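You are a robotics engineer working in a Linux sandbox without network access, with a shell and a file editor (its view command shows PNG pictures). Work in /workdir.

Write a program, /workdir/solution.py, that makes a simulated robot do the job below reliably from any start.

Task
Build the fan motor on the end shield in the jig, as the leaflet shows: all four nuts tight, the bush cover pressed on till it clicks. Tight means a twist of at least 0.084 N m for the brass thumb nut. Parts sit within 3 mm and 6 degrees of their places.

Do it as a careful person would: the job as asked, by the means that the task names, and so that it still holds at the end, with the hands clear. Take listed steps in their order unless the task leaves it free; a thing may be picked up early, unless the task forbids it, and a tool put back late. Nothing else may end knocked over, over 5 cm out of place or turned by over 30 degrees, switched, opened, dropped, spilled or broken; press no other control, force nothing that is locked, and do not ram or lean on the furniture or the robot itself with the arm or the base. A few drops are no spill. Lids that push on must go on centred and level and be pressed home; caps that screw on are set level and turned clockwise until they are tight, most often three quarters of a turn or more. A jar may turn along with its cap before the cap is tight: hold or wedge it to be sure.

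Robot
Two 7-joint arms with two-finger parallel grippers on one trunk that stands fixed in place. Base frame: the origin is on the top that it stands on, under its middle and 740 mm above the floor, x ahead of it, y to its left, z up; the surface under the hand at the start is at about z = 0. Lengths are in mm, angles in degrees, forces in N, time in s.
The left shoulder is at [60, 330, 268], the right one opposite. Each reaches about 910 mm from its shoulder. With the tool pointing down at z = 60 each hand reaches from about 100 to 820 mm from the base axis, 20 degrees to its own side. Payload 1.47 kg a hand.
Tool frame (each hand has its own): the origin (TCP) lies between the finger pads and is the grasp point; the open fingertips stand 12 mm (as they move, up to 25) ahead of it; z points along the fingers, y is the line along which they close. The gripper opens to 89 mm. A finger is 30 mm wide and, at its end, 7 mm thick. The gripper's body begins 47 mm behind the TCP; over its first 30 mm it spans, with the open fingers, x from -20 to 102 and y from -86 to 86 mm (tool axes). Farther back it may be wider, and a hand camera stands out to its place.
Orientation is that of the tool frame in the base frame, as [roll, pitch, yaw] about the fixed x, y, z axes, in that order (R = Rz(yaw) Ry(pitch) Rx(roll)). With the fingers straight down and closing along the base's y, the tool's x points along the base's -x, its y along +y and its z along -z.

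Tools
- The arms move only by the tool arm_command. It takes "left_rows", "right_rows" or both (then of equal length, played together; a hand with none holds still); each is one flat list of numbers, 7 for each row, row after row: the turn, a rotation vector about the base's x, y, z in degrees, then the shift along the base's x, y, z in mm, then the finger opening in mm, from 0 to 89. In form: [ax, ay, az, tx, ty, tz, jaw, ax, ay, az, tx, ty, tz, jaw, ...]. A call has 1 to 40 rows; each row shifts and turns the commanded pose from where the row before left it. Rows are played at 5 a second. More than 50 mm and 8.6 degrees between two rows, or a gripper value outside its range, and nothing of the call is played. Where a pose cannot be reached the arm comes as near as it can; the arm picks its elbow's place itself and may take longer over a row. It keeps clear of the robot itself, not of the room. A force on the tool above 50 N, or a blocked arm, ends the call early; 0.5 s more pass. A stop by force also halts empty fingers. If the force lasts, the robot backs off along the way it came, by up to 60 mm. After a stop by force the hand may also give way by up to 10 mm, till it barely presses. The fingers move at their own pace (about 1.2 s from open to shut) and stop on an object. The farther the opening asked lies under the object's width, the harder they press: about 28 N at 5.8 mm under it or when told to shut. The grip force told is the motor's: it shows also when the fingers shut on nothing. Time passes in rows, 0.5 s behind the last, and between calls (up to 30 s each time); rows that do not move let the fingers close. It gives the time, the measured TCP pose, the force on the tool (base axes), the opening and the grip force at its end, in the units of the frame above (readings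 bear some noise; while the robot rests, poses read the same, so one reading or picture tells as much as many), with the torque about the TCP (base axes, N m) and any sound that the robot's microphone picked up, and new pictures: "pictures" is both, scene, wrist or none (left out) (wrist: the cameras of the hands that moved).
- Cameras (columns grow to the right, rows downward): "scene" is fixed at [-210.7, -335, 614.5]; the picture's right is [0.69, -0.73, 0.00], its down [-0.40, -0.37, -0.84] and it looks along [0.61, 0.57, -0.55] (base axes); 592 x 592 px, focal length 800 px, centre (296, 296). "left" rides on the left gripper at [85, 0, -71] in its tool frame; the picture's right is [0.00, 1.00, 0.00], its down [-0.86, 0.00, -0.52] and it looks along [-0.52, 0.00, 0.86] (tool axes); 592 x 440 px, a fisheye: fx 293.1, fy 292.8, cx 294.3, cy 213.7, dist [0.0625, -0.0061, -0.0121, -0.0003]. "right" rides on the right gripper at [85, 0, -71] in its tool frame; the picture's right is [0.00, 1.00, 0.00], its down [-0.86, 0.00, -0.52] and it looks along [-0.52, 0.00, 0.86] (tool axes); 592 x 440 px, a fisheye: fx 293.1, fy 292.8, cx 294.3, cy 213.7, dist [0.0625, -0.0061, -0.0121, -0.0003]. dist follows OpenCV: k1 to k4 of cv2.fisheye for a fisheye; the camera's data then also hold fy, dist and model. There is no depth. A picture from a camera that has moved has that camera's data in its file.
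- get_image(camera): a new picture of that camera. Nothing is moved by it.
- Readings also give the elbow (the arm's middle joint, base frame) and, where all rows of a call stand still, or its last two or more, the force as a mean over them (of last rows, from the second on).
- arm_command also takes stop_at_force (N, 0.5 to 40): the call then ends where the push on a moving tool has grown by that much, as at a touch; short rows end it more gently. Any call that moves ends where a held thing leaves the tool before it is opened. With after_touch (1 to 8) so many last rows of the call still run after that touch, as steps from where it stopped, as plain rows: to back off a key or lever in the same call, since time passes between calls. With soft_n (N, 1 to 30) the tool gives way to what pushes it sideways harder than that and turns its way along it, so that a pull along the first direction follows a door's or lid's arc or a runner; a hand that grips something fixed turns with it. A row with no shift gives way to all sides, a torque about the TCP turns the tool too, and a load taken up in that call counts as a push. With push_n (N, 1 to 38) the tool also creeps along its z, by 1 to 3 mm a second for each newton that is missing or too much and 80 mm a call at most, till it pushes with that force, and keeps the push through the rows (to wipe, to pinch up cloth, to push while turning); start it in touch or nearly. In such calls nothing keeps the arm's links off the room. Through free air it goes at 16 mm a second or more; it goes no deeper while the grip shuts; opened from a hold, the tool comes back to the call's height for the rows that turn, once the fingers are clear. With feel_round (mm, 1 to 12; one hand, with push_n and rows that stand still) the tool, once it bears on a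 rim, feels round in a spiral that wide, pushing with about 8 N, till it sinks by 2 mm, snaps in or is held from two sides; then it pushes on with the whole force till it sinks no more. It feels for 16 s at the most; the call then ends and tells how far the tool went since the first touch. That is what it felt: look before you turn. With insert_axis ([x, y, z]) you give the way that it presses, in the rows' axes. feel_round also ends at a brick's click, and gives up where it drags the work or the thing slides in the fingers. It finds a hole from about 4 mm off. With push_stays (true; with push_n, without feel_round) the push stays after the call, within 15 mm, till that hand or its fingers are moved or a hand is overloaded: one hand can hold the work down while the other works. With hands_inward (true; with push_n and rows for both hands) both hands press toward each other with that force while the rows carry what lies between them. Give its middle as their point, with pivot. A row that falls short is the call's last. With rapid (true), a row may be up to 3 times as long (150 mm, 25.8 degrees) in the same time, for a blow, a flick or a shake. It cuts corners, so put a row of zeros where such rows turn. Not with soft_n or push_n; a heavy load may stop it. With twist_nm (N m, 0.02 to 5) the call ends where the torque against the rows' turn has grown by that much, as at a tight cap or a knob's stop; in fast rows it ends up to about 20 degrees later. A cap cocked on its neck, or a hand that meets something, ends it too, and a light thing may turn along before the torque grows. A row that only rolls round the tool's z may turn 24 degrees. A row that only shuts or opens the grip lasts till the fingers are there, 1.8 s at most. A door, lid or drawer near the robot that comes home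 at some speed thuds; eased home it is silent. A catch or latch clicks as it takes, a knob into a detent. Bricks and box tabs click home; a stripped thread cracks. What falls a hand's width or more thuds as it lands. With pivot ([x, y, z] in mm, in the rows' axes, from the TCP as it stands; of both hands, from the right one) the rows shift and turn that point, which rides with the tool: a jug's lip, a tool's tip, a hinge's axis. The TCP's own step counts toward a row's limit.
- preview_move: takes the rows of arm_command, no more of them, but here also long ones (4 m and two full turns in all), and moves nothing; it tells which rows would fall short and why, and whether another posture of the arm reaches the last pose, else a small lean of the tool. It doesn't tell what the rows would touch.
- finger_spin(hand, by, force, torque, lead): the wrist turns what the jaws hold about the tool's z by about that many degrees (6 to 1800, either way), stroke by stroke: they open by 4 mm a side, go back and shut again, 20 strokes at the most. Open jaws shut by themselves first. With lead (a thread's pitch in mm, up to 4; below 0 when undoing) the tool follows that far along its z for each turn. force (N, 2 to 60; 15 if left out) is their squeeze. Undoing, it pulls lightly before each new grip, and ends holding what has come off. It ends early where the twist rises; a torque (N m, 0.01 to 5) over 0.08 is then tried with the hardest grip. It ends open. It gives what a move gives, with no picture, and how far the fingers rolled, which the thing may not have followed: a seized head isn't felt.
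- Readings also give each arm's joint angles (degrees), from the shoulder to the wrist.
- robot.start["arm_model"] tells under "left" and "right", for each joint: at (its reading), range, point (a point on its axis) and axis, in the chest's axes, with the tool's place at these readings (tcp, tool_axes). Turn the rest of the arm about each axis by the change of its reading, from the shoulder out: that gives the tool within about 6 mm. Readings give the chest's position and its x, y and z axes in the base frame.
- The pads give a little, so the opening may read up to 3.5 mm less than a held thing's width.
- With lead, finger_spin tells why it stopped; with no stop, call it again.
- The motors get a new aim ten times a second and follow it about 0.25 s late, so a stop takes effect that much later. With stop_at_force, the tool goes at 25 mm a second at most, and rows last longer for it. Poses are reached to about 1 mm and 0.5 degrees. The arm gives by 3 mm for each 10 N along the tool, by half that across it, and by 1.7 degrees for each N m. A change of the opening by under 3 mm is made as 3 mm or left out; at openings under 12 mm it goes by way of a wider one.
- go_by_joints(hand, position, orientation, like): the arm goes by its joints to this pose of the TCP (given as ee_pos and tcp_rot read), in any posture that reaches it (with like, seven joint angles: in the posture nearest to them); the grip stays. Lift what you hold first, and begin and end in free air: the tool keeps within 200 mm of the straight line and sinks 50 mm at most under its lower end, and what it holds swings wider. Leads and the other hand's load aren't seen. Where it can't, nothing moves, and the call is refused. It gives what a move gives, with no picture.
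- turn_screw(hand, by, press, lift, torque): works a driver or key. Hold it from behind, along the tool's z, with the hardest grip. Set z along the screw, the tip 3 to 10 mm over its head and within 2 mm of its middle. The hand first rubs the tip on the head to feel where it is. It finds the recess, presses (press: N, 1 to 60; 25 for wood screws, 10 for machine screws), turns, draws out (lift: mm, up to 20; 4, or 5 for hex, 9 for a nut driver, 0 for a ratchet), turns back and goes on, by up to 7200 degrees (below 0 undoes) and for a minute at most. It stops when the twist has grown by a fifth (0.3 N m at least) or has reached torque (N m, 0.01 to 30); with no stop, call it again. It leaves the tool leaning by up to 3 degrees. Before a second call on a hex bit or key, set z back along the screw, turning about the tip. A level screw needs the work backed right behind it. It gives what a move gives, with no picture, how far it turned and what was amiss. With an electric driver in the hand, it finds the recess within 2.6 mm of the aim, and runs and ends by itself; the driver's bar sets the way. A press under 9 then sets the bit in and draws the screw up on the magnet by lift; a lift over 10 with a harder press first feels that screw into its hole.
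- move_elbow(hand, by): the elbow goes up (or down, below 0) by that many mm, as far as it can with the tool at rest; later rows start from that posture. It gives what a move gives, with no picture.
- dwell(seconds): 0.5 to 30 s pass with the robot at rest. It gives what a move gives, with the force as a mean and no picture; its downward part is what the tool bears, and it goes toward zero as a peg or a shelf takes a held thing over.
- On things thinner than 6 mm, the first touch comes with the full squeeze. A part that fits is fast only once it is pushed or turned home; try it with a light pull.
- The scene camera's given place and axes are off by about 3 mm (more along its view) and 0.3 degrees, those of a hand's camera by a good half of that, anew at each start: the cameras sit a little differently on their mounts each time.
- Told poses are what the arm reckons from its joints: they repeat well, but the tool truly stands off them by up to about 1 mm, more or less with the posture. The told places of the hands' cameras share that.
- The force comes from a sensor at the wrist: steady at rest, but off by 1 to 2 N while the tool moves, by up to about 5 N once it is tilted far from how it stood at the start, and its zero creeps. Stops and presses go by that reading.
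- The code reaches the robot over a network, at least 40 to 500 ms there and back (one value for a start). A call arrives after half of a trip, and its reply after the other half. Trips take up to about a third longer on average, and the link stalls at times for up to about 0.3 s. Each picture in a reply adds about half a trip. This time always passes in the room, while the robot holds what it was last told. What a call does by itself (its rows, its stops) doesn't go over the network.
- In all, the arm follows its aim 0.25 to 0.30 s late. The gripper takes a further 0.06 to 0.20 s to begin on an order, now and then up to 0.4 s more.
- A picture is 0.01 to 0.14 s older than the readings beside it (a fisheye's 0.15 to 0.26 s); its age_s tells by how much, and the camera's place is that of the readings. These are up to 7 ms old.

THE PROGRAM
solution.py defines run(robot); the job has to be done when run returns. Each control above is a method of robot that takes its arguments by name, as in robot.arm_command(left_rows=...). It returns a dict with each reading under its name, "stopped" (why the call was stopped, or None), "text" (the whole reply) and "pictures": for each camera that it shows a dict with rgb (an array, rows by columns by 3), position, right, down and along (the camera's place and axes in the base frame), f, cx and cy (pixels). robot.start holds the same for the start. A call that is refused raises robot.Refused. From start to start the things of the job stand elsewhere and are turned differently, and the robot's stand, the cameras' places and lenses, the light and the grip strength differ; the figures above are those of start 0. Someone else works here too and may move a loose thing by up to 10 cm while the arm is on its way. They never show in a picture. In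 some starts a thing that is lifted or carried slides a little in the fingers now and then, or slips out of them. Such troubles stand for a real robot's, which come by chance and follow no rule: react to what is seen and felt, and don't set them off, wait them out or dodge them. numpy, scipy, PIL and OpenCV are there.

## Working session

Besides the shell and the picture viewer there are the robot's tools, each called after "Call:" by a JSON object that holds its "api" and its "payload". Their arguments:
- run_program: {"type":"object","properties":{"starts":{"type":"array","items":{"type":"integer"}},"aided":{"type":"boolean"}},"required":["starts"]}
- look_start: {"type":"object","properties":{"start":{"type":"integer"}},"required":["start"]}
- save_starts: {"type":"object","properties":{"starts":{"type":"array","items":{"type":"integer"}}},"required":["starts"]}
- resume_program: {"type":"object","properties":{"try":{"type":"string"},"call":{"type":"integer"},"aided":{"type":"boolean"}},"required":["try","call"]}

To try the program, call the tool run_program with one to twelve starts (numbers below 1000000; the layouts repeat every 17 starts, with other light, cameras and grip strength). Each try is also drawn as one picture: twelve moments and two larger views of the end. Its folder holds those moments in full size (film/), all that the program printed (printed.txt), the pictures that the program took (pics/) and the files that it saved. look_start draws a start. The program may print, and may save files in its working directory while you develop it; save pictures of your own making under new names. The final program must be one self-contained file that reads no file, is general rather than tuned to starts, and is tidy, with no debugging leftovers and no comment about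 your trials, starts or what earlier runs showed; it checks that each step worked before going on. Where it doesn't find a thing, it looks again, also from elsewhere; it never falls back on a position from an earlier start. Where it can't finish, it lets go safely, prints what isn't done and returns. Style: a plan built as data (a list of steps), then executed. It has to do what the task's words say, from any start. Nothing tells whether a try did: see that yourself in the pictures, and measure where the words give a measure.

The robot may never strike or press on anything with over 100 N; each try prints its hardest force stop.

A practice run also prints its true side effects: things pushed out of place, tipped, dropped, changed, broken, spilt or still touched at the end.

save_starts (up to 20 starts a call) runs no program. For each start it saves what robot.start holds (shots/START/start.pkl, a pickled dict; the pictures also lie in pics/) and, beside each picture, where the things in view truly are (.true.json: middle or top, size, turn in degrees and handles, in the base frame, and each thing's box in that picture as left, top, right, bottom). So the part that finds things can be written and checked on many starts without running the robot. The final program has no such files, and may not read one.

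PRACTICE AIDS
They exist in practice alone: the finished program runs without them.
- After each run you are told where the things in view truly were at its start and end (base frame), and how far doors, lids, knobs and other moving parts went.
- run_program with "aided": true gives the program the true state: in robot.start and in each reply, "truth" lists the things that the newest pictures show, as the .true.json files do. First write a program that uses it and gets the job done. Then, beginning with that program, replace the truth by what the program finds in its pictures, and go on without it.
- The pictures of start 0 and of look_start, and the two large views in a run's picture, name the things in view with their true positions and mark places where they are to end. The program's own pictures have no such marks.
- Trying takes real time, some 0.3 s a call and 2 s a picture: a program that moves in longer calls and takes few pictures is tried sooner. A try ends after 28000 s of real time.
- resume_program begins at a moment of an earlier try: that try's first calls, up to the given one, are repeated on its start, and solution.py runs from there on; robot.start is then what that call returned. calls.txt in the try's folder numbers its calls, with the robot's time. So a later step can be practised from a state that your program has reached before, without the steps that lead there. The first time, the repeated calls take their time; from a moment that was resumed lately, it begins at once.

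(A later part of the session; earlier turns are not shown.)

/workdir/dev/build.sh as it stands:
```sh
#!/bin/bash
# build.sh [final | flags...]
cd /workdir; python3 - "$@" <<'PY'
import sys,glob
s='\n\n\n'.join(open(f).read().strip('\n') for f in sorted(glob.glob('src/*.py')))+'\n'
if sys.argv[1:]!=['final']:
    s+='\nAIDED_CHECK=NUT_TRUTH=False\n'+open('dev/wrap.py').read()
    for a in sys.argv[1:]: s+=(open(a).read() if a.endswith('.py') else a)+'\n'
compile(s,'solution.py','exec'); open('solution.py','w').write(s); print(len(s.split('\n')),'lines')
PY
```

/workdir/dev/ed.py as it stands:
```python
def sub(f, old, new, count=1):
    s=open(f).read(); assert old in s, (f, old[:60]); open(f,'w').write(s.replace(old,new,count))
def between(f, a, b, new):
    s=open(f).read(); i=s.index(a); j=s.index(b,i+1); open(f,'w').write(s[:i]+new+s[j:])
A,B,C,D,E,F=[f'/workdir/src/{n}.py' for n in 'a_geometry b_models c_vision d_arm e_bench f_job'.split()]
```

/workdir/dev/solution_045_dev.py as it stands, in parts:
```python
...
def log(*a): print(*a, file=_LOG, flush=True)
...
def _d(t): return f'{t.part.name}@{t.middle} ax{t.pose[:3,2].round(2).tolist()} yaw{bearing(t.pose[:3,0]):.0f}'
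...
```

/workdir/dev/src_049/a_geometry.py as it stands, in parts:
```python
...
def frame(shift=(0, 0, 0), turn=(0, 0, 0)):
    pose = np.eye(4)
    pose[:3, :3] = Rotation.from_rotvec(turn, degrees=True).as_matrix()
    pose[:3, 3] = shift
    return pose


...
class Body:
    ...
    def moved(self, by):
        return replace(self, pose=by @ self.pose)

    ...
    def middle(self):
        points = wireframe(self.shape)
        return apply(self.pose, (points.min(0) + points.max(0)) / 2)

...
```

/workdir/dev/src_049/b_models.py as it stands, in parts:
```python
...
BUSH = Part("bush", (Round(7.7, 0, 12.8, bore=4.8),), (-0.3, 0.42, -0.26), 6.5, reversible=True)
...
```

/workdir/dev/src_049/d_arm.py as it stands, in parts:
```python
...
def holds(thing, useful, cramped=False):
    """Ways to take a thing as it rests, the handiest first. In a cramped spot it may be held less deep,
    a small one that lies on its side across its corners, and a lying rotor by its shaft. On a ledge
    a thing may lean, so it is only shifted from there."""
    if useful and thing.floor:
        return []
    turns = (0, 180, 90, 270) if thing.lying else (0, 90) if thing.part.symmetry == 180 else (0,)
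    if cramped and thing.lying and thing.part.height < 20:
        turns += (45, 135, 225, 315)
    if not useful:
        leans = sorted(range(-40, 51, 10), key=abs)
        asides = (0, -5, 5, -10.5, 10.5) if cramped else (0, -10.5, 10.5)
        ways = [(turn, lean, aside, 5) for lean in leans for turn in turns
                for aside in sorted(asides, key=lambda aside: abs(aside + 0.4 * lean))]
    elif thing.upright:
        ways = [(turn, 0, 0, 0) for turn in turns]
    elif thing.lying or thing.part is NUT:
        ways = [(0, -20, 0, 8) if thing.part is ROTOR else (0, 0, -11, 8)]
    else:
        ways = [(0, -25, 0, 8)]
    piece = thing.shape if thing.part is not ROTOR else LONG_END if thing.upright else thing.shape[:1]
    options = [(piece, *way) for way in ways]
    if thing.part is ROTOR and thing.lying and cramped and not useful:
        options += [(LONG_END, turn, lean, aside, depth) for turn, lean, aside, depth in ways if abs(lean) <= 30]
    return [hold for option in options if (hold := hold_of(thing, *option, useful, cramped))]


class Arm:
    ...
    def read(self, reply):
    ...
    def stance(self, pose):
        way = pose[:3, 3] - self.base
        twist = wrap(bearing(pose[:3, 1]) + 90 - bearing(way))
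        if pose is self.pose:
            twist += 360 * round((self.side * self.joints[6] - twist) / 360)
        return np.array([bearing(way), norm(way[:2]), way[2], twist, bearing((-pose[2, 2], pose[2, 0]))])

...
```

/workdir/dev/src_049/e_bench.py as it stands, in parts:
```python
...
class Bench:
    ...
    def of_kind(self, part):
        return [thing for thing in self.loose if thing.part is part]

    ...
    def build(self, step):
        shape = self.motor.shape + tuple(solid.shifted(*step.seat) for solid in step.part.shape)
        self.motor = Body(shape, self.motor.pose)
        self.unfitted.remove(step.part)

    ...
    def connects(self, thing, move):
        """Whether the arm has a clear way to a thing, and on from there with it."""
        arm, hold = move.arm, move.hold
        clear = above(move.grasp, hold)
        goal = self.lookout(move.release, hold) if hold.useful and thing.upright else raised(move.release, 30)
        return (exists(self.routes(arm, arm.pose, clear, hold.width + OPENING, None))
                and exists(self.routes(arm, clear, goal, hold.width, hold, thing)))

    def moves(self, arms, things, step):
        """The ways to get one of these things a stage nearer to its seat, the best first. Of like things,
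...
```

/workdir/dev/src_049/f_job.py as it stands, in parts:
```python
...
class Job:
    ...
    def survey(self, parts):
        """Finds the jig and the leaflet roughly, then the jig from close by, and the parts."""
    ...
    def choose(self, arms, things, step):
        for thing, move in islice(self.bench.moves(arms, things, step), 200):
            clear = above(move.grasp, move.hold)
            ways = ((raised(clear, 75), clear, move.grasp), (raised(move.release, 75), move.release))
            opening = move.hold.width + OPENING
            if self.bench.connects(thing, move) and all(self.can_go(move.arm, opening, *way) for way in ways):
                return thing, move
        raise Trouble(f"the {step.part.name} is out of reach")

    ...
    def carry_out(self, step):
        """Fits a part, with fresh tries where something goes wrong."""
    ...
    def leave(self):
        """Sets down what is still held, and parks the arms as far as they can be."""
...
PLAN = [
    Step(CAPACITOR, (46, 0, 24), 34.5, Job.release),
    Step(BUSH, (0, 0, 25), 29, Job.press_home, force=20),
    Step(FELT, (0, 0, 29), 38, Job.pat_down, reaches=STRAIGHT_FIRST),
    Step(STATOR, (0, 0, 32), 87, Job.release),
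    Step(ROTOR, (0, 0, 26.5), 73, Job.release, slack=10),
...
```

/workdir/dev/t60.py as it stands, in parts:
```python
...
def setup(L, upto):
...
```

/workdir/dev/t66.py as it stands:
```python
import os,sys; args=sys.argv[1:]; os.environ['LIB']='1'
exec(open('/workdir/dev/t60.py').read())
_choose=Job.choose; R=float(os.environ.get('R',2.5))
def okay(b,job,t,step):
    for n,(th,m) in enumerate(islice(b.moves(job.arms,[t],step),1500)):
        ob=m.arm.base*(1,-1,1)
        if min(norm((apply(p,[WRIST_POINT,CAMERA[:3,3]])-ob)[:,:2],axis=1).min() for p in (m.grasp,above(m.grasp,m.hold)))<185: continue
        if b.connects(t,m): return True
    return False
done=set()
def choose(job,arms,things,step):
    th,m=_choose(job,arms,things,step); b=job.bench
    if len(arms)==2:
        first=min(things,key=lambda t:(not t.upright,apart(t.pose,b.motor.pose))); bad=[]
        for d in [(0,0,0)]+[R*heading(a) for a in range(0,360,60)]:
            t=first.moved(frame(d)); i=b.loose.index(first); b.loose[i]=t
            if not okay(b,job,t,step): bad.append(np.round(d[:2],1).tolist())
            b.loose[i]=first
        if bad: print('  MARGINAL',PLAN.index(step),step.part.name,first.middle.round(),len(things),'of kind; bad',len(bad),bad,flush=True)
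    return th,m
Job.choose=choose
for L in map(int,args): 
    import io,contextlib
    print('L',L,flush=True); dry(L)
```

```bash
cd /workdir/dev; cut -c1-250 o1.txt | head -12; grep -c . o1.txt o2.txt
```

```text
L 0
L0 homes 59 -29 | rotor l SHIFT [10, 146, 104, 0, -10]>[14, 283, 104, 0, -10] | cpu 26 rows 823 hops 120
L 1
L1 homes 29 -59 | rotor l SHIFT [-58, 99, 104, 5, -20]>[-42, 287, 104, 0, -20] | nut r SHIFT [-1, 176, 29, 22, -10]>[-4, 284, 29, 2, -10] | cpu 32 rows 875 hops 131
L 2
L2 homes 45 -59 | capac l SHIFT [-82, 538, 39, 96, -20]>[-73, 525, 39, 44, -20] | rotor l use [-17, 292, 31, -72, -20]>[8, 512, 31, -62, 70] | front l SHIFT [-80, 337, 30, 42, -20]>[-72, 411, 30, 43, -20] | cpu 27 rows 941 hops 122
L 3
L3 homes 59 -45 | bush l SHIFT [-41, 145, 33, 4, -10]>[-58, 273, 33, 0, -10] | front l SHIFT [15, 187, 34, -40, -10]>[62, 283, 34, 0, -10] | nut l SHIFT [-75, 150, 31, 22, -20]>[-76, 284, 31, 47, -20] | cpu 38 rows 931 hops 119
L 4
L4 homes 59 14 | rotor l use [2, 373, 31, -137, -20]>[16, 392, 31, -62, 70] | front l SHIFT [-83, 153, 28, 82, -30]>[-66, 297, 31, 0, -30] | nut l SHIFT [-28, 201, 31, 96, -30]>[-52, 290, 31, 2, -30] | cpu 44 rows 957 hops 129
L 5
L5 homes 59 14 | bush l SHIFT [-40, 182, 31, -2, -10]>[-50, 283, 31, 0, -10] | nut l SHIFT [-79, 306, 31, 109, -20]>[-74, 325, 31, 0, -20] | cpu 37 rows 867 hops 125
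o1.txt:16
o2.txt:18
```

```bash
cd /workdir/dev; sed -i 's/<185: continue/<215: continue/; s/for d in \[(0,0,0)\]+\[R\*heading(a) for a in range(0,360,60)\]/for d in [(0,0,0)]+[r*heading(a+20*r) for r in (2,3.5) for a in range(0,360,60)]/' t66.py
(timeout 570 python3 t66.py 0 1 2 3 4 5 6 7 > o1.txt 2>&1 &); timeout 570 python3 t66.py 8 9 10 11 12 13 14 15 16 > o2.txt 2>&1; sleep 20; cat o1.txt o2.txt | grep -v "^L[0-9]" | cut -c1-200 | tr '\n' ' ' | sed 's/  MARG/\n  MARG/g'
```

```text
Still running in the background as job /tmp/bash_jobs.1000/a84eb7526adb (pid 6680).
```

```bash
cd /workdir/dev; sleep 15; cat o1.txt o2.txt | grep -v "^L[0-9]" | cut -c1-200 | tr '\n' ' ' | sed 's/  MARG/\n  MARG/g'
```

```text
L 0 L 1 L 2 L 3 
  MARGINAL 1 bush [175. 231.   6.] 2 of kind; bad 1 [[1.9, -0.7]] L 4 L 5 L 6 L 7 L 8 L 9 
  MARGINAL 2 felt ring [420. 284.  23.] 2 of kind; bad 2 [[-2.2, 2.7], [2.2, -2.7]] L 10 L 11 L 12 L 13 L 14 L 15 L 16 
```

```bash
cd /workdir/dev; python3 - <<'E'
exec(open('/workdir/dev/ed.py').read())
sub(D,"leans = sorted(range(-40, 51, 10), key=abs)","leans = sorted(range(-40, 51, 5 if cramped else 10), key=abs)")
sub(F,"islice(self.bench.moves(arms, things, step), 200)","islice(self.bench.moves(arms, things, step), 600)")
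E
cat > t67.py <<'E'
import os,sys; part=int(sys.argv[1]); os.environ['LIB']='1'
exec(open('/workdir/dev/t60.py').read())
job,b,J=setup(3,1)
t0=min(b.of_kind(BUSH),key=lambda t:t.middle[0]); b.loose.remove(t0)
for dy in ((-3,0),(-1.5,1.5,3))[part]:
  row=[]
  for dx in (0,1,2,3,4,5):
    t=t0.moved(frame((dx,dy,0))); b.loose.append(t); seen={}; T=time.time()
    for _,m in islice(b.moves([job.left],[t],PLAN[1]),16):
        k=(*m.arm.stance(m.grasp).round().astype(int).tolist(),)
        if not seen.get(k): seen[k]=b.connects(t,m)
    row.append(sum(seen.values())); b.loose.remove(t)
  print(dy,row,list(seen)[:2],'%.0fs'%(time.time()-T),flush=True)
E
(timeout 400 python3 t67.py 0 > o1.txt &) ; timeout 400 python3 t67.py 1; cat o1.txt
```

```text
-1.5 [3, 3, 3, 3, 2, 1] [(-41, 153, 33, -131, 15)] 3s
1.5 [3, 4, 4, 3, 4, 1] [(-40, 151, 33, -132, 15)] 3s
3 [4, 4, 4, 3, 3, 1] [(-40, 150, 33, -132, 15)] 3s
-3 [3, 4, 3, 3, 2, 1] [(-42, 154, 33, -130, 15)] 3s
0 [3, 4, 4, 3, 2, 1] [(-41, 152, 33, -131, 15)] 3s
```

```bash
cd /workdir; cat > dev/probe12.py <<'E'
def _run(robot):
    job = Job(robot); job.survey([s.part for s in PLAN]); b = job.bench
    log('BUSHES', *[_d(t) for t in b.of_kind(BUSH)], 'jig', b.motor.pose[:3, 3])
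    b.build(PLAN[0])
    job.carry_out(PLAN[1]); job.leave()
    print('left on bench', *[t.middle for t in b.of_kind(BUSH)])
_wrapped = run
def run(robot):
    _wrapped(robot)
    raise SystemError('end of probe')
E
dev/build.sh dev/probe12.py
```

```text
1815 lines
```

Call:
{"api": "run_program", "payload": {"starts": [717,20,37,54,71,105]}}

```text
start 717: the program crashed; ended at 231 s after 153 calls; force stops 0; side effects: none; picture: runs/050_start717/film.png
truly, at the start (base frame, mm): bronze bush middle [418.0, 159.0, 7.0], turned -42.0 degrees; felt oil ring middle [370.0, 489.0, 23.0], turned -97.0 degrees; bronze bush middle [175.0, 231.0, 7.0], turned -97.0 degrees; felt oil ring middle [370.0, 434.0, 23.0], turned -90.0 degrees; wound stator middle [462.0, 530.0, 21.0], turned 55.0 degrees; cage rotor middle [310.0, 473.0, 50.0], turned 69.0 degrees; blue spacer middle [416.0, 230.0, 6.0], turned -9.0 degrees; red fibre washer middle [370.0, 379.0, 22.0], turned -90.0 degrees; front end shield middle [238.0, 379.0, 13.0], turned -115.0 degrees; white shaft collar middle [259.0, 80.0, 8.0], turned 109.0 degrees; box capacitor middle [253.0, 33.0, 16.0], turned 31.0 degrees; brass thumb nut middle [393.0, 318.0, 7.0], turned -94.0 degrees; brass thumb nut middle [303.0, 86.0, 7.0], turned -172.0 degrees; brass thumb nut middle [102.0, 183.0, 7.0], turned -143.0 degrees; brass thumb nut middle [387.0, 67.0, 7.0], turned -97.0 degrees; black bush cover middle [396.0, -84.0, 8.0], turned 48.0 degrees
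truly, at the end (base frame, mm): bronze bush middle [418.0, 159.0, 7.0], turned -42.0 degrees; felt oil ring middle [370.0, 489.0, 23.0], turned -97.0 degrees; bronze bush middle [250.0, 214.0, 31.0], turned -48.0 degrees; felt oil ring middle [370.0, 434.0, 23.0], turned -90.0 degrees; wound stator middle [462.0, 530.0, 21.0], turned 55.0 degrees; cage rotor middle [310.0, 473.0, 50.0], turned 69.0 degrees; blue spacer middle [416.0, 230.0, 6.0], turned -9.0 degrees; red fibre washer middle [370.0, 379.0, 22.0], turned -90.0 degrees; front end shield middle [238.0, 379.0, 13.0], turned -115.0 degrees; white shaft collar middle [259.0, 80.0, 8.0], turned 109.0 degrees; box capacitor middle [253.0, 33.0, 16.0], turned 31.0 degrees; brass thumb nut middle [393.0, 318.0, 7.0], turned -94.0 degrees; brass thumb nut middle [303.0, 86.0, 7.0], turned -172.0 degrees; brass thumb nut middle [102.0, 183.0, 7.0], turned -143.0 degrees; brass thumb nut middle [387.0, 67.0, 7.0], turned -97.0 degrees; black bush cover middle [396.0, -84.0, 8.0], turned 48.0 degrees
left on bench [418.  158.8   6.4]
Traceback (most recent call last):
  File "solution.py", line 1813, in run
    raise SystemError('end of probe')
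SystemError: end of probe

start 20: the program crashed; ended at 237 s after 165 calls; force stops 0; side effects: none; picture: runs/050_start20/film.png
truly, at the start (base frame, mm): bronze bush middle [418.0, 159.0, 7.0], turned -42.0 degrees; felt oil ring middle [370.0, 489.0, 23.0], turned -97.0 degrees; bronze bush middle [175.0, 231.0, 7.0], turned -97.0 degrees; felt oil ring middle [370.0, 434.0, 23.0], turned -90.0 degrees; wound stator middle [462.0, 530.0, 21.0], turned 55.0 degrees; cage rotor middle [310.0, 473.0, 50.0], turned 69.0 degrees; blue spacer middle [416.0, 230.0, 6.0], turned -9.0 degrees; red fibre washer middle [370.0, 379.0, 22.0], turned -90.0 degrees; front end shield middle [238.0, 379.0, 13.0], turned -115.0 degrees; white shaft collar middle [259.0, 80.0, 8.0], turned 109.0 degrees; box capacitor middle [253.0, 33.0, 16.0], turned 31.0 degrees; brass thumb nut middle [393.0, 318.0, 7.0], turned -94.0 degrees; brass thumb nut middle [303.0, 86.0, 7.0], turned -172.0 degrees; brass thumb nut middle [102.0, 183.0, 7.0], turned -143.0 degrees; brass thumb nut middle [387.0, 67.0, 7.0], turned -97.0 degrees; black bush cover middle [396.0, -84.0, 8.0], turned 48.0 degrees
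truly, at the end (base frame, mm): bronze bush middle [418.0, 159.0, 7.0], turned -42.0 degrees; felt oil ring middle [370.0, 489.0, 23.0], turned -97.0 degrees; bronze bush middle [250.0, 213.0, 31.0], turned 81.0 degrees; felt oil ring middle [370.0, 434.0, 23.0], turned -90.0 degrees; wound stator middle [462.0, 530.0, 21.0], turned 55.0 degrees; cage rotor middle [310.0, 473.0, 50.0], turned 69.0 degrees; blue spacer middle [416.0, 230.0, 6.0], turned -9.0 degrees; red fibre washer middle [370.0, 379.0, 22.0], turned -90.0 degrees; front end shield middle [238.0, 379.0, 13.0], turned -115.0 degrees; white shaft collar middle [259.0, 80.0, 8.0], turned 109.0 degrees; box capacitor middle [253.0, 33.0, 16.0], turned 31.0 degrees; brass thumb nut middle [393.0, 318.0, 7.0], turned -94.0 degrees; brass thumb nut middle [303.0, 86.0, 7.0], turned -172.0 degrees; brass thumb nut middle [102.0, 183.0, 7.0], turned -143.0 degrees; brass thumb nut middle [387.0, 67.0, 7.0], turned -97.0 degrees; black bush cover middle [396.0, -84.0, 8.0], turned 48.0 degrees
left on bench [418.5 157.8   6.4]
Traceback (most recent call last):
  File "solution.py", line 1813, in run
    raise SystemError('end of probe')
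SystemError: end of probe

start 37: the program crashed; ended at 493 s after 396 calls; force stops 0; side effects: none; picture: runs/050_start37/film.png
truly, at the start (base frame, mm): bronze bush middle [418.0, 159.0, 7.0], turned -42.0 degrees; felt oil ring middle [370.0, 489.0, 23.0], turned -97.0 degrees; bronze bush middle [175.0, 231.0, 7.0], turned -97.0 degrees; felt oil ring middle [370.0, 434.0, 23.0], turned -90.0 degrees; wound stator middle [462.0, 530.0, 21.0], turned 55.0 degrees; cage rotor middle [310.0, 473.0, 50.0], turned 69.0 degrees; blue spacer middle [416.0, 230.0, 6.0], turned -9.0 degrees; red fibre washer middle [370.0, 379.0, 22.0], turned -90.0 degrees; front end shield middle [238.0, 379.0, 13.0], turned -115.0 degrees; white shaft collar middle [259.0, 80.0, 8.0], turned 109.0 degrees; box capacitor middle [253.0, 33.0, 16.0], turned 31.0 degrees; brass thumb nut middle [393.0, 318.0, 7.0], turned -94.0 degrees; brass thumb nut middle [303.0, 86.0, 7.0], turned -172.0 degrees; brass thumb nut middle [102.0, 183.0, 7.0], turned -143.0 degrees; brass thumb nut middle [387.0, 67.0, 7.0], turned -97.0 degrees; black bush cover middle [396.0, -84.0, 8.0], turned 48.0 degrees
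truly, at the end (base frame, mm): bronze bush middle [418.0, 159.0, 7.0], turned -42.0 degrees; felt oil ring middle [370.0, 489.0, 23.0], turned -97.0 degrees; bronze bush middle [251.0, 214.0, 31.0], turned -50.0 degrees; felt oil ring middle [370.0, 434.0, 23.0], turned -90.0 degrees; wound stator middle [462.0, 530.0, 21.0], turned 55.0 degrees; cage rotor middle [310.0, 473.0, 50.0], turned 69.0 degrees; blue spacer middle [416.0, 230.0, 6.0], turned -9.0 degrees; red fibre washer middle [370.0, 379.0, 22.0], turned -90.0 degrees; front end shield middle [238.0, 379.0, 13.0], turned -115.0 degrees; white shaft collar middle [259.0, 80.0, 8.0], turned 109.0 degrees; box capacitor middle [253.0, 33.0, 16.0], turned 31.0 degrees; brass thumb nut middle [393.0, 318.0, 7.0], turned -94.0 degrees; brass thumb nut middle [303.0, 86.0, 7.0], turned -172.0 degrees; brass thumb nut middle [102.0, 183.0, 7.0], turned -143.0 degrees; brass thumb nut middle [387.0, 67.0, 7.0], turned -97.0 degrees; black bush cover middle [396.0, -84.0, 8.0], turned 48.0 degrees
Trying again: the fingers met something at the bush.
Trying again: the fingers met something at the bush.
Trying again: the fingers met something at the bush.
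Trying again: the fingers met something at the bush.
Trying again: the fingers met something at the bush.
Trying again: the left arm does not get there.
Trying again: the fingers met something at the bush.
left on bench [418.7 158.5   6.4]
Traceback (most recent call last):
  File "solution.py", line 1813, in run
    raise SystemError('end of probe')
SystemError: end of probe

start 54: the program crashed; ended at 283 s after 195 calls; force stops 0; side effects: none; picture: runs/050_start54/film.png
truly, at the start (base frame, mm): bronze bush middle [418.0, 159.0, 7.0], turned -42.0 degrees; felt oil ring middle [370.0, 489.0, 23.0], turned -97.0 degrees; bronze bush middle [175.0, 231.0, 7.0], turned -97.0 degrees; felt oil ring middle [370.0, 434.0, 23.0], turned -90.0 degrees; wound stator middle [462.0, 530.0, 21.0], turned 55.0 degrees; cage rotor middle [310.0, 473.0, 50.0], turned 69.0 degrees; blue spacer middle [416.0, 230.0, 6.0], turned -9.0 degrees; red fibre washer middle [370.0, 379.0, 22.0], turned -90.0 degrees; front end shield middle [238.0, 379.0, 13.0], turned -115.0 degrees; white shaft collar middle [259.0, 80.0, 8.0], turned 109.0 degrees; box capacitor middle [253.0, 33.0, 16.0], turned 31.0 degrees; brass thumb nut middle [393.0, 318.0, 7.0], turned -94.0 degrees; brass thumb nut middle [303.0, 86.0, 7.0], turned -172.0 degrees; brass thumb nut middle [102.0, 183.0, 7.0], turned -143.0 degrees; brass thumb nut middle [387.0, 67.0, 7.0], turned -97.0 degrees; black bush cover middle [396.0, -84.0, 8.0], turned 48.0 degrees
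truly, at the end (base frame, mm): bronze bush middle [418.0, 159.0, 7.0], turned -42.0 degrees; felt oil ring middle [370.0, 489.0, 23.0], turned -97.0 degrees; bronze bush middle [250.0, 213.0, 31.0], turned 82.0 degrees; felt oil ring middle [370.0, 434.0, 23.0], turned -90.0 degrees; wound stator middle [462.0, 530.0, 21.0], turned 55.0 degrees; cage rotor middle [310.0, 473.0, 50.0], turned 69.0 degrees; blue spacer middle [416.0, 230.0, 6.0], turned -9.0 degrees; red fibre washer middle [370.0, 379.0, 22.0], turned -90.0 degrees; front end shield middle [238.0, 379.0, 13.0], turned -115.0 degrees; white shaft collar middle [259.0, 80.0, 8.0], turned 109.0 degrees; box capacitor middle [253.0, 33.0, 16.0], turned 31.0 degrees; brass thumb nut middle [393.0, 318.0, 7.0], turned -94.0 degrees; brass thumb nut middle [303.0, 86.0, 7.0], turned -172.0 degrees; brass thumb nut middle [102.0, 183.0, 7.0], turned -143.0 degrees; brass thumb nut middle [387.0, 67.0, 7.0], turned -97.0 degrees; black bush cover middle [396.0, -84.0, 8.0], turned 48.0 degrees
Trying again: the left arm does not get there.
left on bench [418.1 160.    6.4]
Traceback (most recent call last):
  File "solution.py", line 1813, in run
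    raise SystemError('end of probe')
SystemError: end of probe

start 71: the program crashed; ended at 271 s after 160 calls; force stops 0; side effects: none; picture: runs/050_start71/film.png
truly, at the start (base frame, mm): bronze bush middle [418.0, 159.0, 7.0], turned -42.0 degrees; felt oil ring middle [370.0, 489.0, 23.0], turned -97.0 degrees; bronze bush middle [175.0, 231.0, 7.0], turned -97.0 degrees; felt oil ring middle [370.0, 434.0, 23.0], turned -90.0 degrees; wound stator middle [462.0, 530.0, 21.0], turned 55.0 degrees; cage rotor middle [310.0, 473.0, 50.0], turned 69.0 degrees; blue spacer middle [416.0, 230.0, 6.0], turned -9.0 degrees; red fibre washer middle [370.0, 379.0, 22.0], turned -90.0 degrees; front end shield middle [238.0, 379.0, 13.0], turned -115.0 degrees; white shaft collar middle [259.0, 80.0, 8.0], turned 109.0 degrees; box capacitor middle [253.0, 33.0, 16.0], turned 31.0 degrees; brass thumb nut middle [393.0, 318.0, 7.0], turned -94.0 degrees; brass thumb nut middle [303.0, 86.0, 7.0], turned -172.0 degrees; brass thumb nut middle [102.0, 183.0, 7.0], turned -143.0 degrees; brass thumb nut middle [387.0, 67.0, 7.0], turned -97.0 degrees; black bush cover middle [396.0, -84.0, 8.0], turned 48.0 degrees
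truly, at the end (base frame, mm): bronze bush middle [418.0, 159.0, 7.0], turned -42.0 degrees; felt oil ring middle [370.0, 489.0, 23.0], turned -97.0 degrees; bronze bush middle [250.0, 214.0, 31.0], turned 81.0 degrees; felt oil ring middle [370.0, 434.0, 23.0], turned -90.0 degrees; wound stator middle [462.0, 530.0, 21.0], turned 55.0 degrees; cage rotor middle [310.0, 473.0, 50.0], turned 69.0 degrees; blue spacer middle [416.0, 230.0, 6.0], turned -9.0 degrees; red fibre washer middle [370.0, 379.0, 22.0], turned -90.0 degrees; front end shield middle [238.0, 379.0, 13.0], turned -115.0 degrees; white shaft collar middle [259.0, 80.0, 8.0], turned 109.0 degrees; box capacitor middle [253.0, 33.0, 16.0], turned 31.0 degrees; brass thumb nut middle [393.0, 318.0, 7.0], turned -94.0 degrees; brass thumb nut middle [303.0, 86.0, 7.0], turned -172.0 degrees; brass thumb nut middle [102.0, 183.0, 7.0], turned -143.0 degrees; brass thumb nut middle [387.0, 67.0, 7.0], turned -97.0 degrees; black bush cover middle [396.0, -84.0, 8.0], turned 48.0 degrees
left on bench [418.3 158.3   6.4]
Traceback (most recent call last):
  File "solution.py", line 1813, in run
    raise SystemError('end of probe')
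SystemError: end of probe

start 105: the program crashed; ended at 259 s after 210 calls; force stops 0; side effects: none; picture: runs/050_start105/film.png
truly, at the start (base frame, mm): bronze bush middle [418.0, 159.0, 7.0], turned -42.0 degrees; felt oil ring middle [370.0, 489.0, 23.0], turned -97.0 degrees; bronze bush middle [175.0, 231.0, 7.0], turned -97.0 degrees; felt oil ring middle [370.0, 434.0, 23.0], turned -90.0 degrees; wound stator middle [462.0, 530.0, 21.0], turned 55.0 degrees; cage rotor middle [310.0, 473.0, 50.0], turned 69.0 degrees; blue spacer middle [416.0, 230.0, 6.0], turned -9.0 degrees; red fibre washer middle [370.0, 379.0, 22.0], turned -90.0 degrees; front end shield middle [238.0, 379.0, 13.0], turned -115.0 degrees; white shaft collar middle [259.0, 80.0, 8.0], turned 109.0 degrees; box capacitor middle [253.0, 33.0, 16.0], turned 31.0 degrees; brass thumb nut middle [393.0, 318.0, 7.0], turned -94.0 degrees; brass thumb nut middle [303.0, 86.0, 7.0], turned -172.0 degrees; brass thumb nut middle [102.0, 183.0, 7.0], turned -143.0 degrees; brass thumb nut middle [387.0, 67.0, 7.0], turned -97.0 degrees; black bush cover middle [396.0, -84.0, 8.0], turned 48.0 degrees
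truly, at the end (base frame, mm): bronze bush middle [418.0, 159.0, 7.0], turned -42.0 degrees; felt oil ring middle [370.0, 489.0, 23.0], turned -97.0 degrees; bronze bush middle [251.0, 214.0, 31.0], turned 82.0 degrees; felt oil ring middle [370.0, 434.0, 23.0], turned -90.0 degrees; wound stator middle [462.0, 530.0, 21.0], turned 55.0 degrees; cage rotor middle [310.0, 473.0, 50.0], turned 69.0 degrees; blue spacer middle [416.0, 230.0, 6.0], turned -9.0 degrees; red fibre washer middle [370.0, 379.0, 22.0], turned -90.0 degrees; front end shield middle [238.0, 379.0, 13.0], turned -115.0 degrees; white shaft collar middle [259.0, 80.0, 8.0], turned 109.0 degrees; box capacitor middle [253.0, 33.0, 16.0], turned 31.0 degrees; brass thumb nut middle [393.0, 318.0, 7.0], turned -94.0 degrees; brass thumb nut middle [303.0, 86.0, 7.0], turned -172.0 degrees; brass thumb nut middle [102.0, 183.0, 7.0], turned -143.0 degrees; brass thumb nut middle [387.0, 67.0, 7.0], turned -97.0 degrees; black bush cover middle [396.0, -84.0, 8.0], turned 48.0 degrees
Trying again: the left arm does not get there.
left on bench [417.5 158.8   6.4]
Traceback (most recent call last):
  File "solution.py", line 1813, in run
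    raise SystemError('end of probe')
SystemError: end of probe
```

```bash
cd /workdir; for s in 717 20 37 54 71 105; do echo "== $s"; grep -h "BUSHES\|CAL\|TAKE\|INSPECT\|TROUBLE" runs/050_start$s/log.txt | sed 's/ax\[[^]]*\]//g' | cut -c1-150; done
```

```text
== 717
CAL left [-2.9 -1.1 -0.5]
CAL right [-1.3 -0.1 -0.7]
BUSHES bush@[418.  158.8   6.4]  yaw0 bush@[174.8 232.7   6.4]  yaw-0 jig [249.9 214.7   0. ]
 INSPECT bush@[174.8 232.7   6.4]  yaw-0 -> bush@[174.4 231.7   6.4]  yaw0 score 0.85 
 TAKE l SHIFT bush@[174.4 231.7   6.4]  yaw0 [-40. 144.  33.  -5. -10.] > [-58. 273.  33.   0. -10.]
 INSPECT bush@[209.1  91.5   6.4]  yaw-148 -> bush@[208.6  91.2   6.4]  yaw-148 score 0.66 
 TAKE l use bush@[208.6  91.2   6.4]  yaw-148 [-58. 281.  31.   0.  -0.] > [-31. 222.  56.  31.   0.]
== 20
CAL left [-1.4 -2.2 -0.2]
CAL right [-0.8  0.4 -2.6]
BUSHES bush@[418.5 157.8   6.4]  yaw-0 bush@[174.5 231.6   6.4]  yaw-0 jig [249.8 214.3   0. ]
 INSPECT bush@[174.5 231.6   6.4]  yaw-0 -> bush@[174.9 231.7   6.4]  yaw-0 score 0.76 
 INSPECT bush@[174.9 231.7   6.4]  yaw-0 -> bush@[175.5 231.3   6.4]  yaw-0 score 0.89 
 TAKE l SHIFT bush@[175.5 231.3   6.4]  yaw-0 [ -41.  151.   32. -139.   10.] > [-58. 281.  32.   0.  10.]
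 INSPECT bush@[207.9  93.    6.4]  yaw-148 -> bush@[207.8  93.7   6.4]  yaw-148 score 0.81 
 TAKE l use bush@[207.8  93.7   6.4]  yaw-148 [-58. 279.  31.  -0.   0.] > [-31. 222.  56.  31.   0.]
== 37
CAL left [-2.9  1.   1.9]
CAL right [-0.2  0.1  1.1]
BUSHES bush@[175.2 230.7   6.4]  yaw0 bush@[418.7 158.5   6.4]  yaw-0 jig [250.3 214.    0. ]
 INSPECT bush@[175.2 230.7   6.4]  yaw0 -> bush@[174.6 231.    6.4]  yaw0 score 0.71 
 TAKE l SHIFT bush@[174.6 231.    6.4]  yaw0 [-41. 145.  33.  -4. -10.] > [-58. 273.  33.   0. -10.]
 TROUBLE fit the fingers met something at the bush
 INSPECT bush@[174.6 231.    6.4]  yaw0 -> bush@[174.8 231.4   6.4]  yaw-0 score 0.69 
 TAKE l SHIFT bush@[174.8 231.4   6.4]  yaw-0 [-40. 144.  33.  -5. -10.] > [-58. 273.  33.   0. -10.]
 TROUBLE fit the fingers met something at the bush
 INSPECT bush@[174.8 231.4   6.4]  yaw-0 -> bush@[174.7 231.7   6.4]  yaw-0 score 0.64 
 TAKE l SHIFT bush@[174.7 231.7   6.4]  yaw-0 [-40. 144.  33.  -5. -10.] > [-58. 273.  33.   0. -10.]
 TROUBLE fit the fingers met something at the bush
 INSPECT bush@[174.7 231.7   6.4]  yaw-0 -> bush@[174.7 231.5   6.4]  yaw-0 score 0.77 
 TAKE l SHIFT bush@[174.7 231.5   6.4]  yaw-0 [-40. 144.  33.  -5. -10.] > [-58. 273.  33.   0. -10.]
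 TROUBLE fit the fingers met something at the bush
 INSPECT bush@[174.7 231.5   6.4]  yaw-0 -> bush@[174.6 231.7   6.4]  yaw-0 score 0.69 
 TAKE l SHIFT bush@[174.6 231.7   6.4]  yaw-0 [-40. 144.  33.  -5. -10.] > [-58. 273.  33.   0. -10.]
 TROUBLE fit the fingers met something at the bush
 INSPECT bush@[174.6 231.7   6.4]  yaw-0 -> bush@[174.7 231.4   6.4]  yaw-0 score 0.75 
 TAKE l SHIFT bush@[174.7 231.4   6.4]  yaw-0 [-40. 144.  33.  -5. -10.] > [-58. 273.  33.   0. -10.]
 TROUBLE fit the left arm does not get there
 INSPECT bush@[174.7 231.4   6.4]  yaw-0 -> bush@[174.6 231.3   6.4]  yaw-0 score 0.71 
 TAKE l SHIFT bush@[174.6 231.3   6.4]  yaw-0 [-41. 144.  33.  -4. -10.] > [-58. 273.  33.   0. -10.]
 TROUBLE fit the fingers met something at the bush
 INSPECT bush@[174.6 231.3   6.4]  yaw-0 -> bush@[174.6 231.7   6.4]  yaw-0 score 0.65 
 TAKE l SHIFT bush@[174.6 231.7   6.4]  yaw-0 [-40. 144.  33.  -5. -10.] > [-58. 273.  33.   0. -10.]
 INSPECT bush@[208.3  92.2   6.4]  yaw-148 -> bush@[208.6  92.    6.4]  yaw-148 score 0.75 
 TAKE l use bush@[208.6  92.    6.4]  yaw-148 [-58. 281.  31.   0.  -0.] > [-31. 223.  56.  31.   0.]
== 54
CAL left [ 0.1  1.3 -4.7]
CAL right [-0.5  1.4  0.8]
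BUSHES bush@[418.1 160.    6.4]  yaw-0 bush@[174.6 231.9   6.4]  yaw-0 jig [249.7 214.4   0. ]
 INSPECT bush@[174.6 231.9   6.4]  yaw-0 -> bush@[174.4 231.7   6.4]  yaw-0 score 0.63 
 TAKE l SHIFT bush@[174.4 231.7   6.4]  yaw-0 [-40. 144.  33.  -5. -10.] > [-58. 273.  33.   0. -10.]
 TROUBLE fit the left arm does not get there
 INSPECT bush@[174.4 231.7   6.4]  yaw-0 -> bush@[175.6 231.2   6.4]  yaw-0 score 0.88 
 TAKE l SHIFT bush@[175.6 231.2   6.4]  yaw-0 [ -41.  151.   32. -139.   10.] > [-58. 281.  32.   0.  10.]
 INSPECT bush@[208.4  93.2   6.4]  yaw-148 -> bush@[208.1  93.4   6.4]  yaw-148 score 0.91 
 TAKE l use bush@[208.1  93.4   6.4]  yaw-148 [-58. 279.  31.  -0.  -0.] > [-31. 222.  56.  31.   0.]
== 71
CAL left [ 2.4 -1.3 -3.2]
CAL right [-1.7  1.7 -0.5]
BUSHES bush@[418.3 158.3   6.4]  yaw-0 bush@[174.7 231.6   6.4]  yaw-0 jig [249.7 214.4   0. ]
 INSPECT bush@[174.7 231.6   6.4]  yaw-0 -> bush@[175.  230.7   6.4]  yaw-0 score 0.89 
 TAKE l SHIFT bush@[175.  230.7   6.4]  yaw-0 [ -41.  151.   32. -139.   10.] > [-58. 281.  32.   0.  10.]
 INSPECT bush@[208.8  92.4   6.4]  yaw-148 -> bush@[209.   92.5   6.4]  yaw-148 score 0.77 
 TAKE l use bush@[209.   92.5   6.4]  yaw-148 [-58. 280.  31.   0.  -0.] > [-31. 222.  56.  32.   0.]
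== 105
CAL left [ 0.8  1.1 -0.1]
CAL right [ 0.4 -1.4 -3.4]
BUSHES bush@[175.1 232.3   6.4]  yaw0 bush@[417.5 158.8   6.4]  yaw0 jig [251.  213.7   0. ]
 INSPECT bush@[175.1 232.3   6.4]  yaw0 -> bush@[174.4 231.7   6.4]  yaw-0 score 0.78 
 TAKE l SHIFT bush@[174.4 231.7   6.4]  yaw-0 [-40. 144.  33.  -5. -10.] > [-58. 273.  33.   0. -10.]
 TROUBLE fit the left arm does not get there
 INSPECT bush@[174.4 231.7   6.4]  yaw-0 -> bush@[175.2 231.4   6.4]  yaw-0 score 0.91 
 TAKE l SHIFT bush@[175.2 231.4   6.4]  yaw-0 [ -41.  151.   32. -139.   10.] > [-58. 281.  32.   0.  10.]
 INSPECT bush@[207.7  92.6   6.4]  yaw-148 -> bush@[207.4  93.    6.4]  yaw-148 score 0.77 
 TAKE l use bush@[207.4  93.    6.4]  yaw-148 [-58. 279.  31.  -0.   0.] > [-31. 224.  56.  31.   0.]
```

```bash
cd /workdir; awk '/^STEP/{f=1} f' runs/050_start37/log.txt | grep -v preview | sed 's/ax\[[^]]*\]//g' | cut -c1-190 | head -48; echo; for s in 54 105; do grep -B9 "does not get there" runs/050_start$s/log.txt | cut -c1-230; done
```

```text
STEP 1 bush call 65 t 92 real 286
  . 99 139s r go_by_joints [ 401.1 -253.9  257.6] F [-0.1  0.4  0. ] w 88.8 0.0 e-0/-1
  . 100 141s r go_by_joints [ 243.4 -514.3  340. ] F [-0.1  0.1 -0.3] w 88.8 0.2 e-1/-6
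  . 103 143s l 1r j27 [190.4 555.1 340. ] F [ 0.1 -0.2 -0.5] w 26.7 0.0 e-1/6
  . 105 145s l go_by_joints [262.9 364.  230. ] F [ 0.3  0.  -0.4] w 26.7 0.0 e0/-0
  . 106 147s l go_by_joints [174.5 231.1 119.6] F [ 0.  -0.2 -0.6] w 26.7 0.0 e1/-5
  . 107 148s l 2r j27 [174.5 230.7  70.6] F [ 0.2 -0.1 -0.2] w 26.7 0.1 e1/-4
  . 108 149s l 2r j27 picture=wrist [174.5 230.6  70.7] F [ 0.3 -0.1 -0.2] w 26.7 0.0 e1/-4
 INSPECT bush@[175.2 230.7   6.4]  yaw0 -> bush@[174.6 231.    6.4]  yaw0 score 0.71 
 TAKE l SHIFT bush@[174.6 231.    6.4]  yaw0 [-41. 145.  33.  -4. -10.] > [-58. 273.  33.   0. -10.]
  . 110 154s l 2r j27 [174.9 230.5 119.9] F [ 0.4 -0.2 -0.4] w 26.7 0.1 e1/-6
  . 111 155s l 2r j27 [174.5 230.9  70.4] F [ 0.1 -0.3  0. ] w 26.7 0.0 e-9/27
  . 112 157s l 10r j27 stop_at=5 [172.3 233.6  53.3] F [ 0.  -0.3 -0.4] w 26.7 0.0 e-44/131 TOUCH
  . 113 158s l 3r j27 [174.2 231.2  70.1] F [ 0.1 -0.3 -0.5] w 26.7 0.1 e-42/137
 TROUBLE fit the fingers met something at the bush
STEP 1 bush call 113 t 158 real 359
  . 114 163s l move_elbow by=200 [174.1 231.5  69.9] F [ 0.1 -0.3 -0.4] w 26.7 0.1 e-15/45 left hand out of reach, approached as far as the arm can: row 1
  . 116 164s l 2r j27 [174.2 231.3 119.3] F [ 0.3 -0.2 -0.5] w 26.7 0.1 e-13/54
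  . 117 166s l go_by_joints [262.2 364.2 229.6] F [ 0.4 -0.1 -0.7] w 26.7 0.0 e-0/0
  . 118 168s l go_by_joints [189.7 555.5 340.5] F [ 0.4 -0.2 -0.6] w 26.7 0.0 e-1/6
  . 137 183s l go_by_joints [262.4 364.1 229.8] F [ 0.2 -0.1 -0.3] w 26.7 0.1 e0/-0
  . 138 185s l go_by_joints [174.1 231.8 119.6] F [ 0.3 -0.3 -0.4] w 26.7 0.0 e1/-5
  . 139 186s l 2r j27 [174.7 231.1  70.4] F [ 0.2 -0.3 -0.1] w 26.7 0.1 e-9/26
  . 140 187s l 2r j27 picture=wrist [175.  231.   70.3] F [ 0.3 -0.2 -0.5] w 26.7 0.0 e-9/26
 INSPECT bush@[174.6 231.    6.4]  yaw0 -> bush@[174.8 231.4   6.4]  yaw-0 score 0.69 
 TAKE l SHIFT bush@[174.8 231.4   6.4]  yaw-0 [-40. 144.  33.  -5. -10.] > [-58. 273.  33.   0. -10.]
  . 142 191s l 2r j27 [174.8 231.6 119.7] F [ 0.1 -0.4 -0.6] w 26.7 0.0 e-7/30
  . 143 192s l 2r j27 [174.7 231.9  70.2] F [ 0.3 -0.4  0. ] w 26.7 0.0 e-13/40
  . 144 194s l 10r j27 stop_at=5 [172.6 233.9  53.2] F [-0.6 -0.5  0.1] w 26.7 0.0 e-44/130 TOUCH
  . 145 196s l 3r j27 [174.  232.1  70.3] F [ 0.  -0.1 -0.4] w 26.7 0.0 e-41/135
 TROUBLE fit the fingers met something at the bush
STEP 1 bush call 145 t 196 real 411
  . 146 200s l move_elbow by=200 [174.6 231.9  69.9] F [ 0.2 -0.4 -0.4] w 26.7 0.1 e-14/42 left hand out of reach, approached as far as the arm can: row 1
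  . 148 201s l 2r j27 [174.5 232.  119.2] F [ 0.1 -0.2 -0.5] w 26.7 0.1 e-11/47
  . 149 203s l go_by_joints [262.8 365.2 229.3] F [ 0.3 -0.4 -0.4] w 26.7 0.1 e-0/1
  . 150 206s l go_by_joints [189.9 555.6 339.7] F [ 0.3 -0.3 -0.5] w 26.7 0.1 e-1/8
  . 158 212s l go_by_joints [263.1 364.3 229.6] F [ 0.  -0.2 -0.5] w 26.7 0.0 e0/0
  . 159 214s l go_by_joints [174.4 231.9 120. ] F [ 0.4 -0.2 -0.5] w 26.7 0.0 e1/-4
  . 160 215s l 2r j27 [174.2 231.6  69.5] F [ 0.1 -0.4 -0.5] w 26.7 0.1 e-10/29
  . 161 217s l 2r j27 picture=wrist [174.5 231.4  69.8] F [ 0.3 -0.3 -0.4] w 26.7 0.0 e-10/28
 INSPECT bush@[174.8 231.4   6.4]  yaw-0 -> bush@[174.7 231.7   6.4]  yaw-0 score 0.64 
 TAKE l SHIFT bush@[174.7 231.7   6.4]  yaw-0 [-40. 144.  33.  -5. -10.] > [-58. 273.  33.   0. -10.]
  . 163 221s l 2r j27 [174.2 231.6 119.2] F [ 0.  -0.3 -0.4] w 26.7 0.0 e-8/33
  . 164 222s l 2r j27 [174.4 232.4  70. ] F [ 0.2 -0.4 -0.4] w 26.7 0.0 e-16/47
  . 165 224s l 10r j27 stop_at=5 [172.5 234.4  53.4] F [ 0.2 -0.6 -0.3] w 26.7 0.1 e-44/131 TOUCH
  . 166 226s l 3r j27 [174.1 231.9  70. ] F [ 0.3 -0.5 -0.6] w 26.7 0.1 e-41/136
 TROUBLE fit the fingers met something at the bush
STEP 1 bush call 166 t 226 real 444

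 TAKE l SHIFT bush@[174.4 231.7   6.4] ax[0.0, 0.0, 1.0] yaw-0 [-40. 144.  33.  -5. -10.] > [-58. 273.  33.   0. -10.]
  . 106 154s l 2r j27 [175.1 231.4 120.1] F [0.3 0.3 0.6] w 27.5 0.1 e14/-57
  . 107 156s l 2r j27 [174.1 231.9  70. ] F [-0.2  0.6  0.5] w 27.5 0.0 e19/-59
  . 108 157s l 10r j27 stop_at=5 [174.  232.   67.4] F [0.1 0.2 0.4] w 27.5 0.0 e24/-74 left hand out of reach, approached as far as the arm can: row 2 (row 2: the arm would meet the robot's body; short by 4.0 mm and 0.0 degrees)
  . 109 158s l 9r j27 stop_at=5 [174.  232.   67.4] F [-0.1  0.2  0.7] w 27.5 0.0 e24/-73 left hand out of reach, approached as far as the arm can: row 1 (row 1: the arm would meet the robot's body; short by 4.0 mm and 0.0 degrees
  . 110 159s l 9r j27 stop_at=5 [174.  232.   67.4] F [0.2 0.3 0.6] w 27.5 0.0 e24/-73 left hand out of reach, approached as far as the arm can: row 1 (row 1: the arm would meet the robot's body; short by 4.0 mm and 0.0 degrees)
  . 111 160s l 9r j27 stop_at=5 [174.  232.   67.4] F [0.  0.4 0.5] w 27.5 0.1 e24/-73 left hand out of reach, approached as far as the arm can: row 1 (row 1: the arm would meet the robot's body; short by 4.0 mm and 0.0 degrees)
  . 112 161s l 9r j27 stop_at=5 [174.  232.   67.4] F [0.2 0.5 0.6] w 27.5 0.0 e24/-73 left hand out of reach, approached as far as the arm can: row 1 (row 1: the arm would meet the robot's body; short by 4.0 mm and 0.0 degrees)
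  . 113 162s l 1r j27 [174.  232.3  69.8] F [0.  0.5 0.7] w 27.5 0.0 e24/-74
 TROUBLE fit the left arm does not get there
  . 108 138s l 2r j27 [176.1 231.8 119. ] F [ 0.2 -0.1 -0.1] w 27.6 0.0 e9/-39
  . 109 138s l 1r j27 [174.7 232.1 118.8] F [ 0.3  0.2 -0.2] w 27.6 0.0 e9/-39
  . 110 139s l 2r j27 [175.  232.2  70.3] F [0. 0. 0.] w 27.6 0.1 e16/-50
  . 111 140s l 10r j27 stop_at=5 [174.6 232.   67.3] F [ 0.1  0.  -0.1] w 27.6 0.0 e24/-74 left hand out of reach, approached as far as the arm can: row 2 (row 2: the arm would meet the robot's body; short by 4.0 mm and 0.0 degree
  . 112 141s l 9r j27 stop_at=5 [174.6 232.   67.3] F [ 0.2 -0.1 -0.1] w 27.6 0.1 e24/-74 left hand out of reach, approached as far as the arm can: row 1 (row 1: the arm would meet the robot's body; short by 4.0 mm and 0.0 degrees
  . 113 142s l 9r j27 stop_at=5 [174.6 232.   67.3] F [0.2 0.  0. ] w 27.6 0.0 e24/-74 left hand out of reach, approached as far as the arm can: row 1 (row 1: the arm would meet the robot's body; short by 4.0 mm and 0.0 degrees)
  . 114 143s l 9r j27 stop_at=5 [174.6 232.   67.3] F [ 0.1  0.  -0.1] w 27.6 0.0 e24/-74 left hand out of reach, approached as far as the arm can: row 1 (row 1: the arm would meet the robot's body; short by 4.0 mm and 0.0 degrees
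  . 115 144s l 9r j27 stop_at=5 [174.6 232.   67.3] F [0.2 0.1 0.1] w 27.6 0.2 e24/-74 left hand out of reach, approached as far as the arm can: row 1 (row 1: the arm would meet the robot's body; short by 4.0 mm and 0.0 degrees)
  . 116 145s l 1r j27 [174.5 232.3  69.5] F [ 0.3  0.1 -0.2] w 27.6 0.0 e24/-74
 TROUBLE fit the left arm does not get there
```

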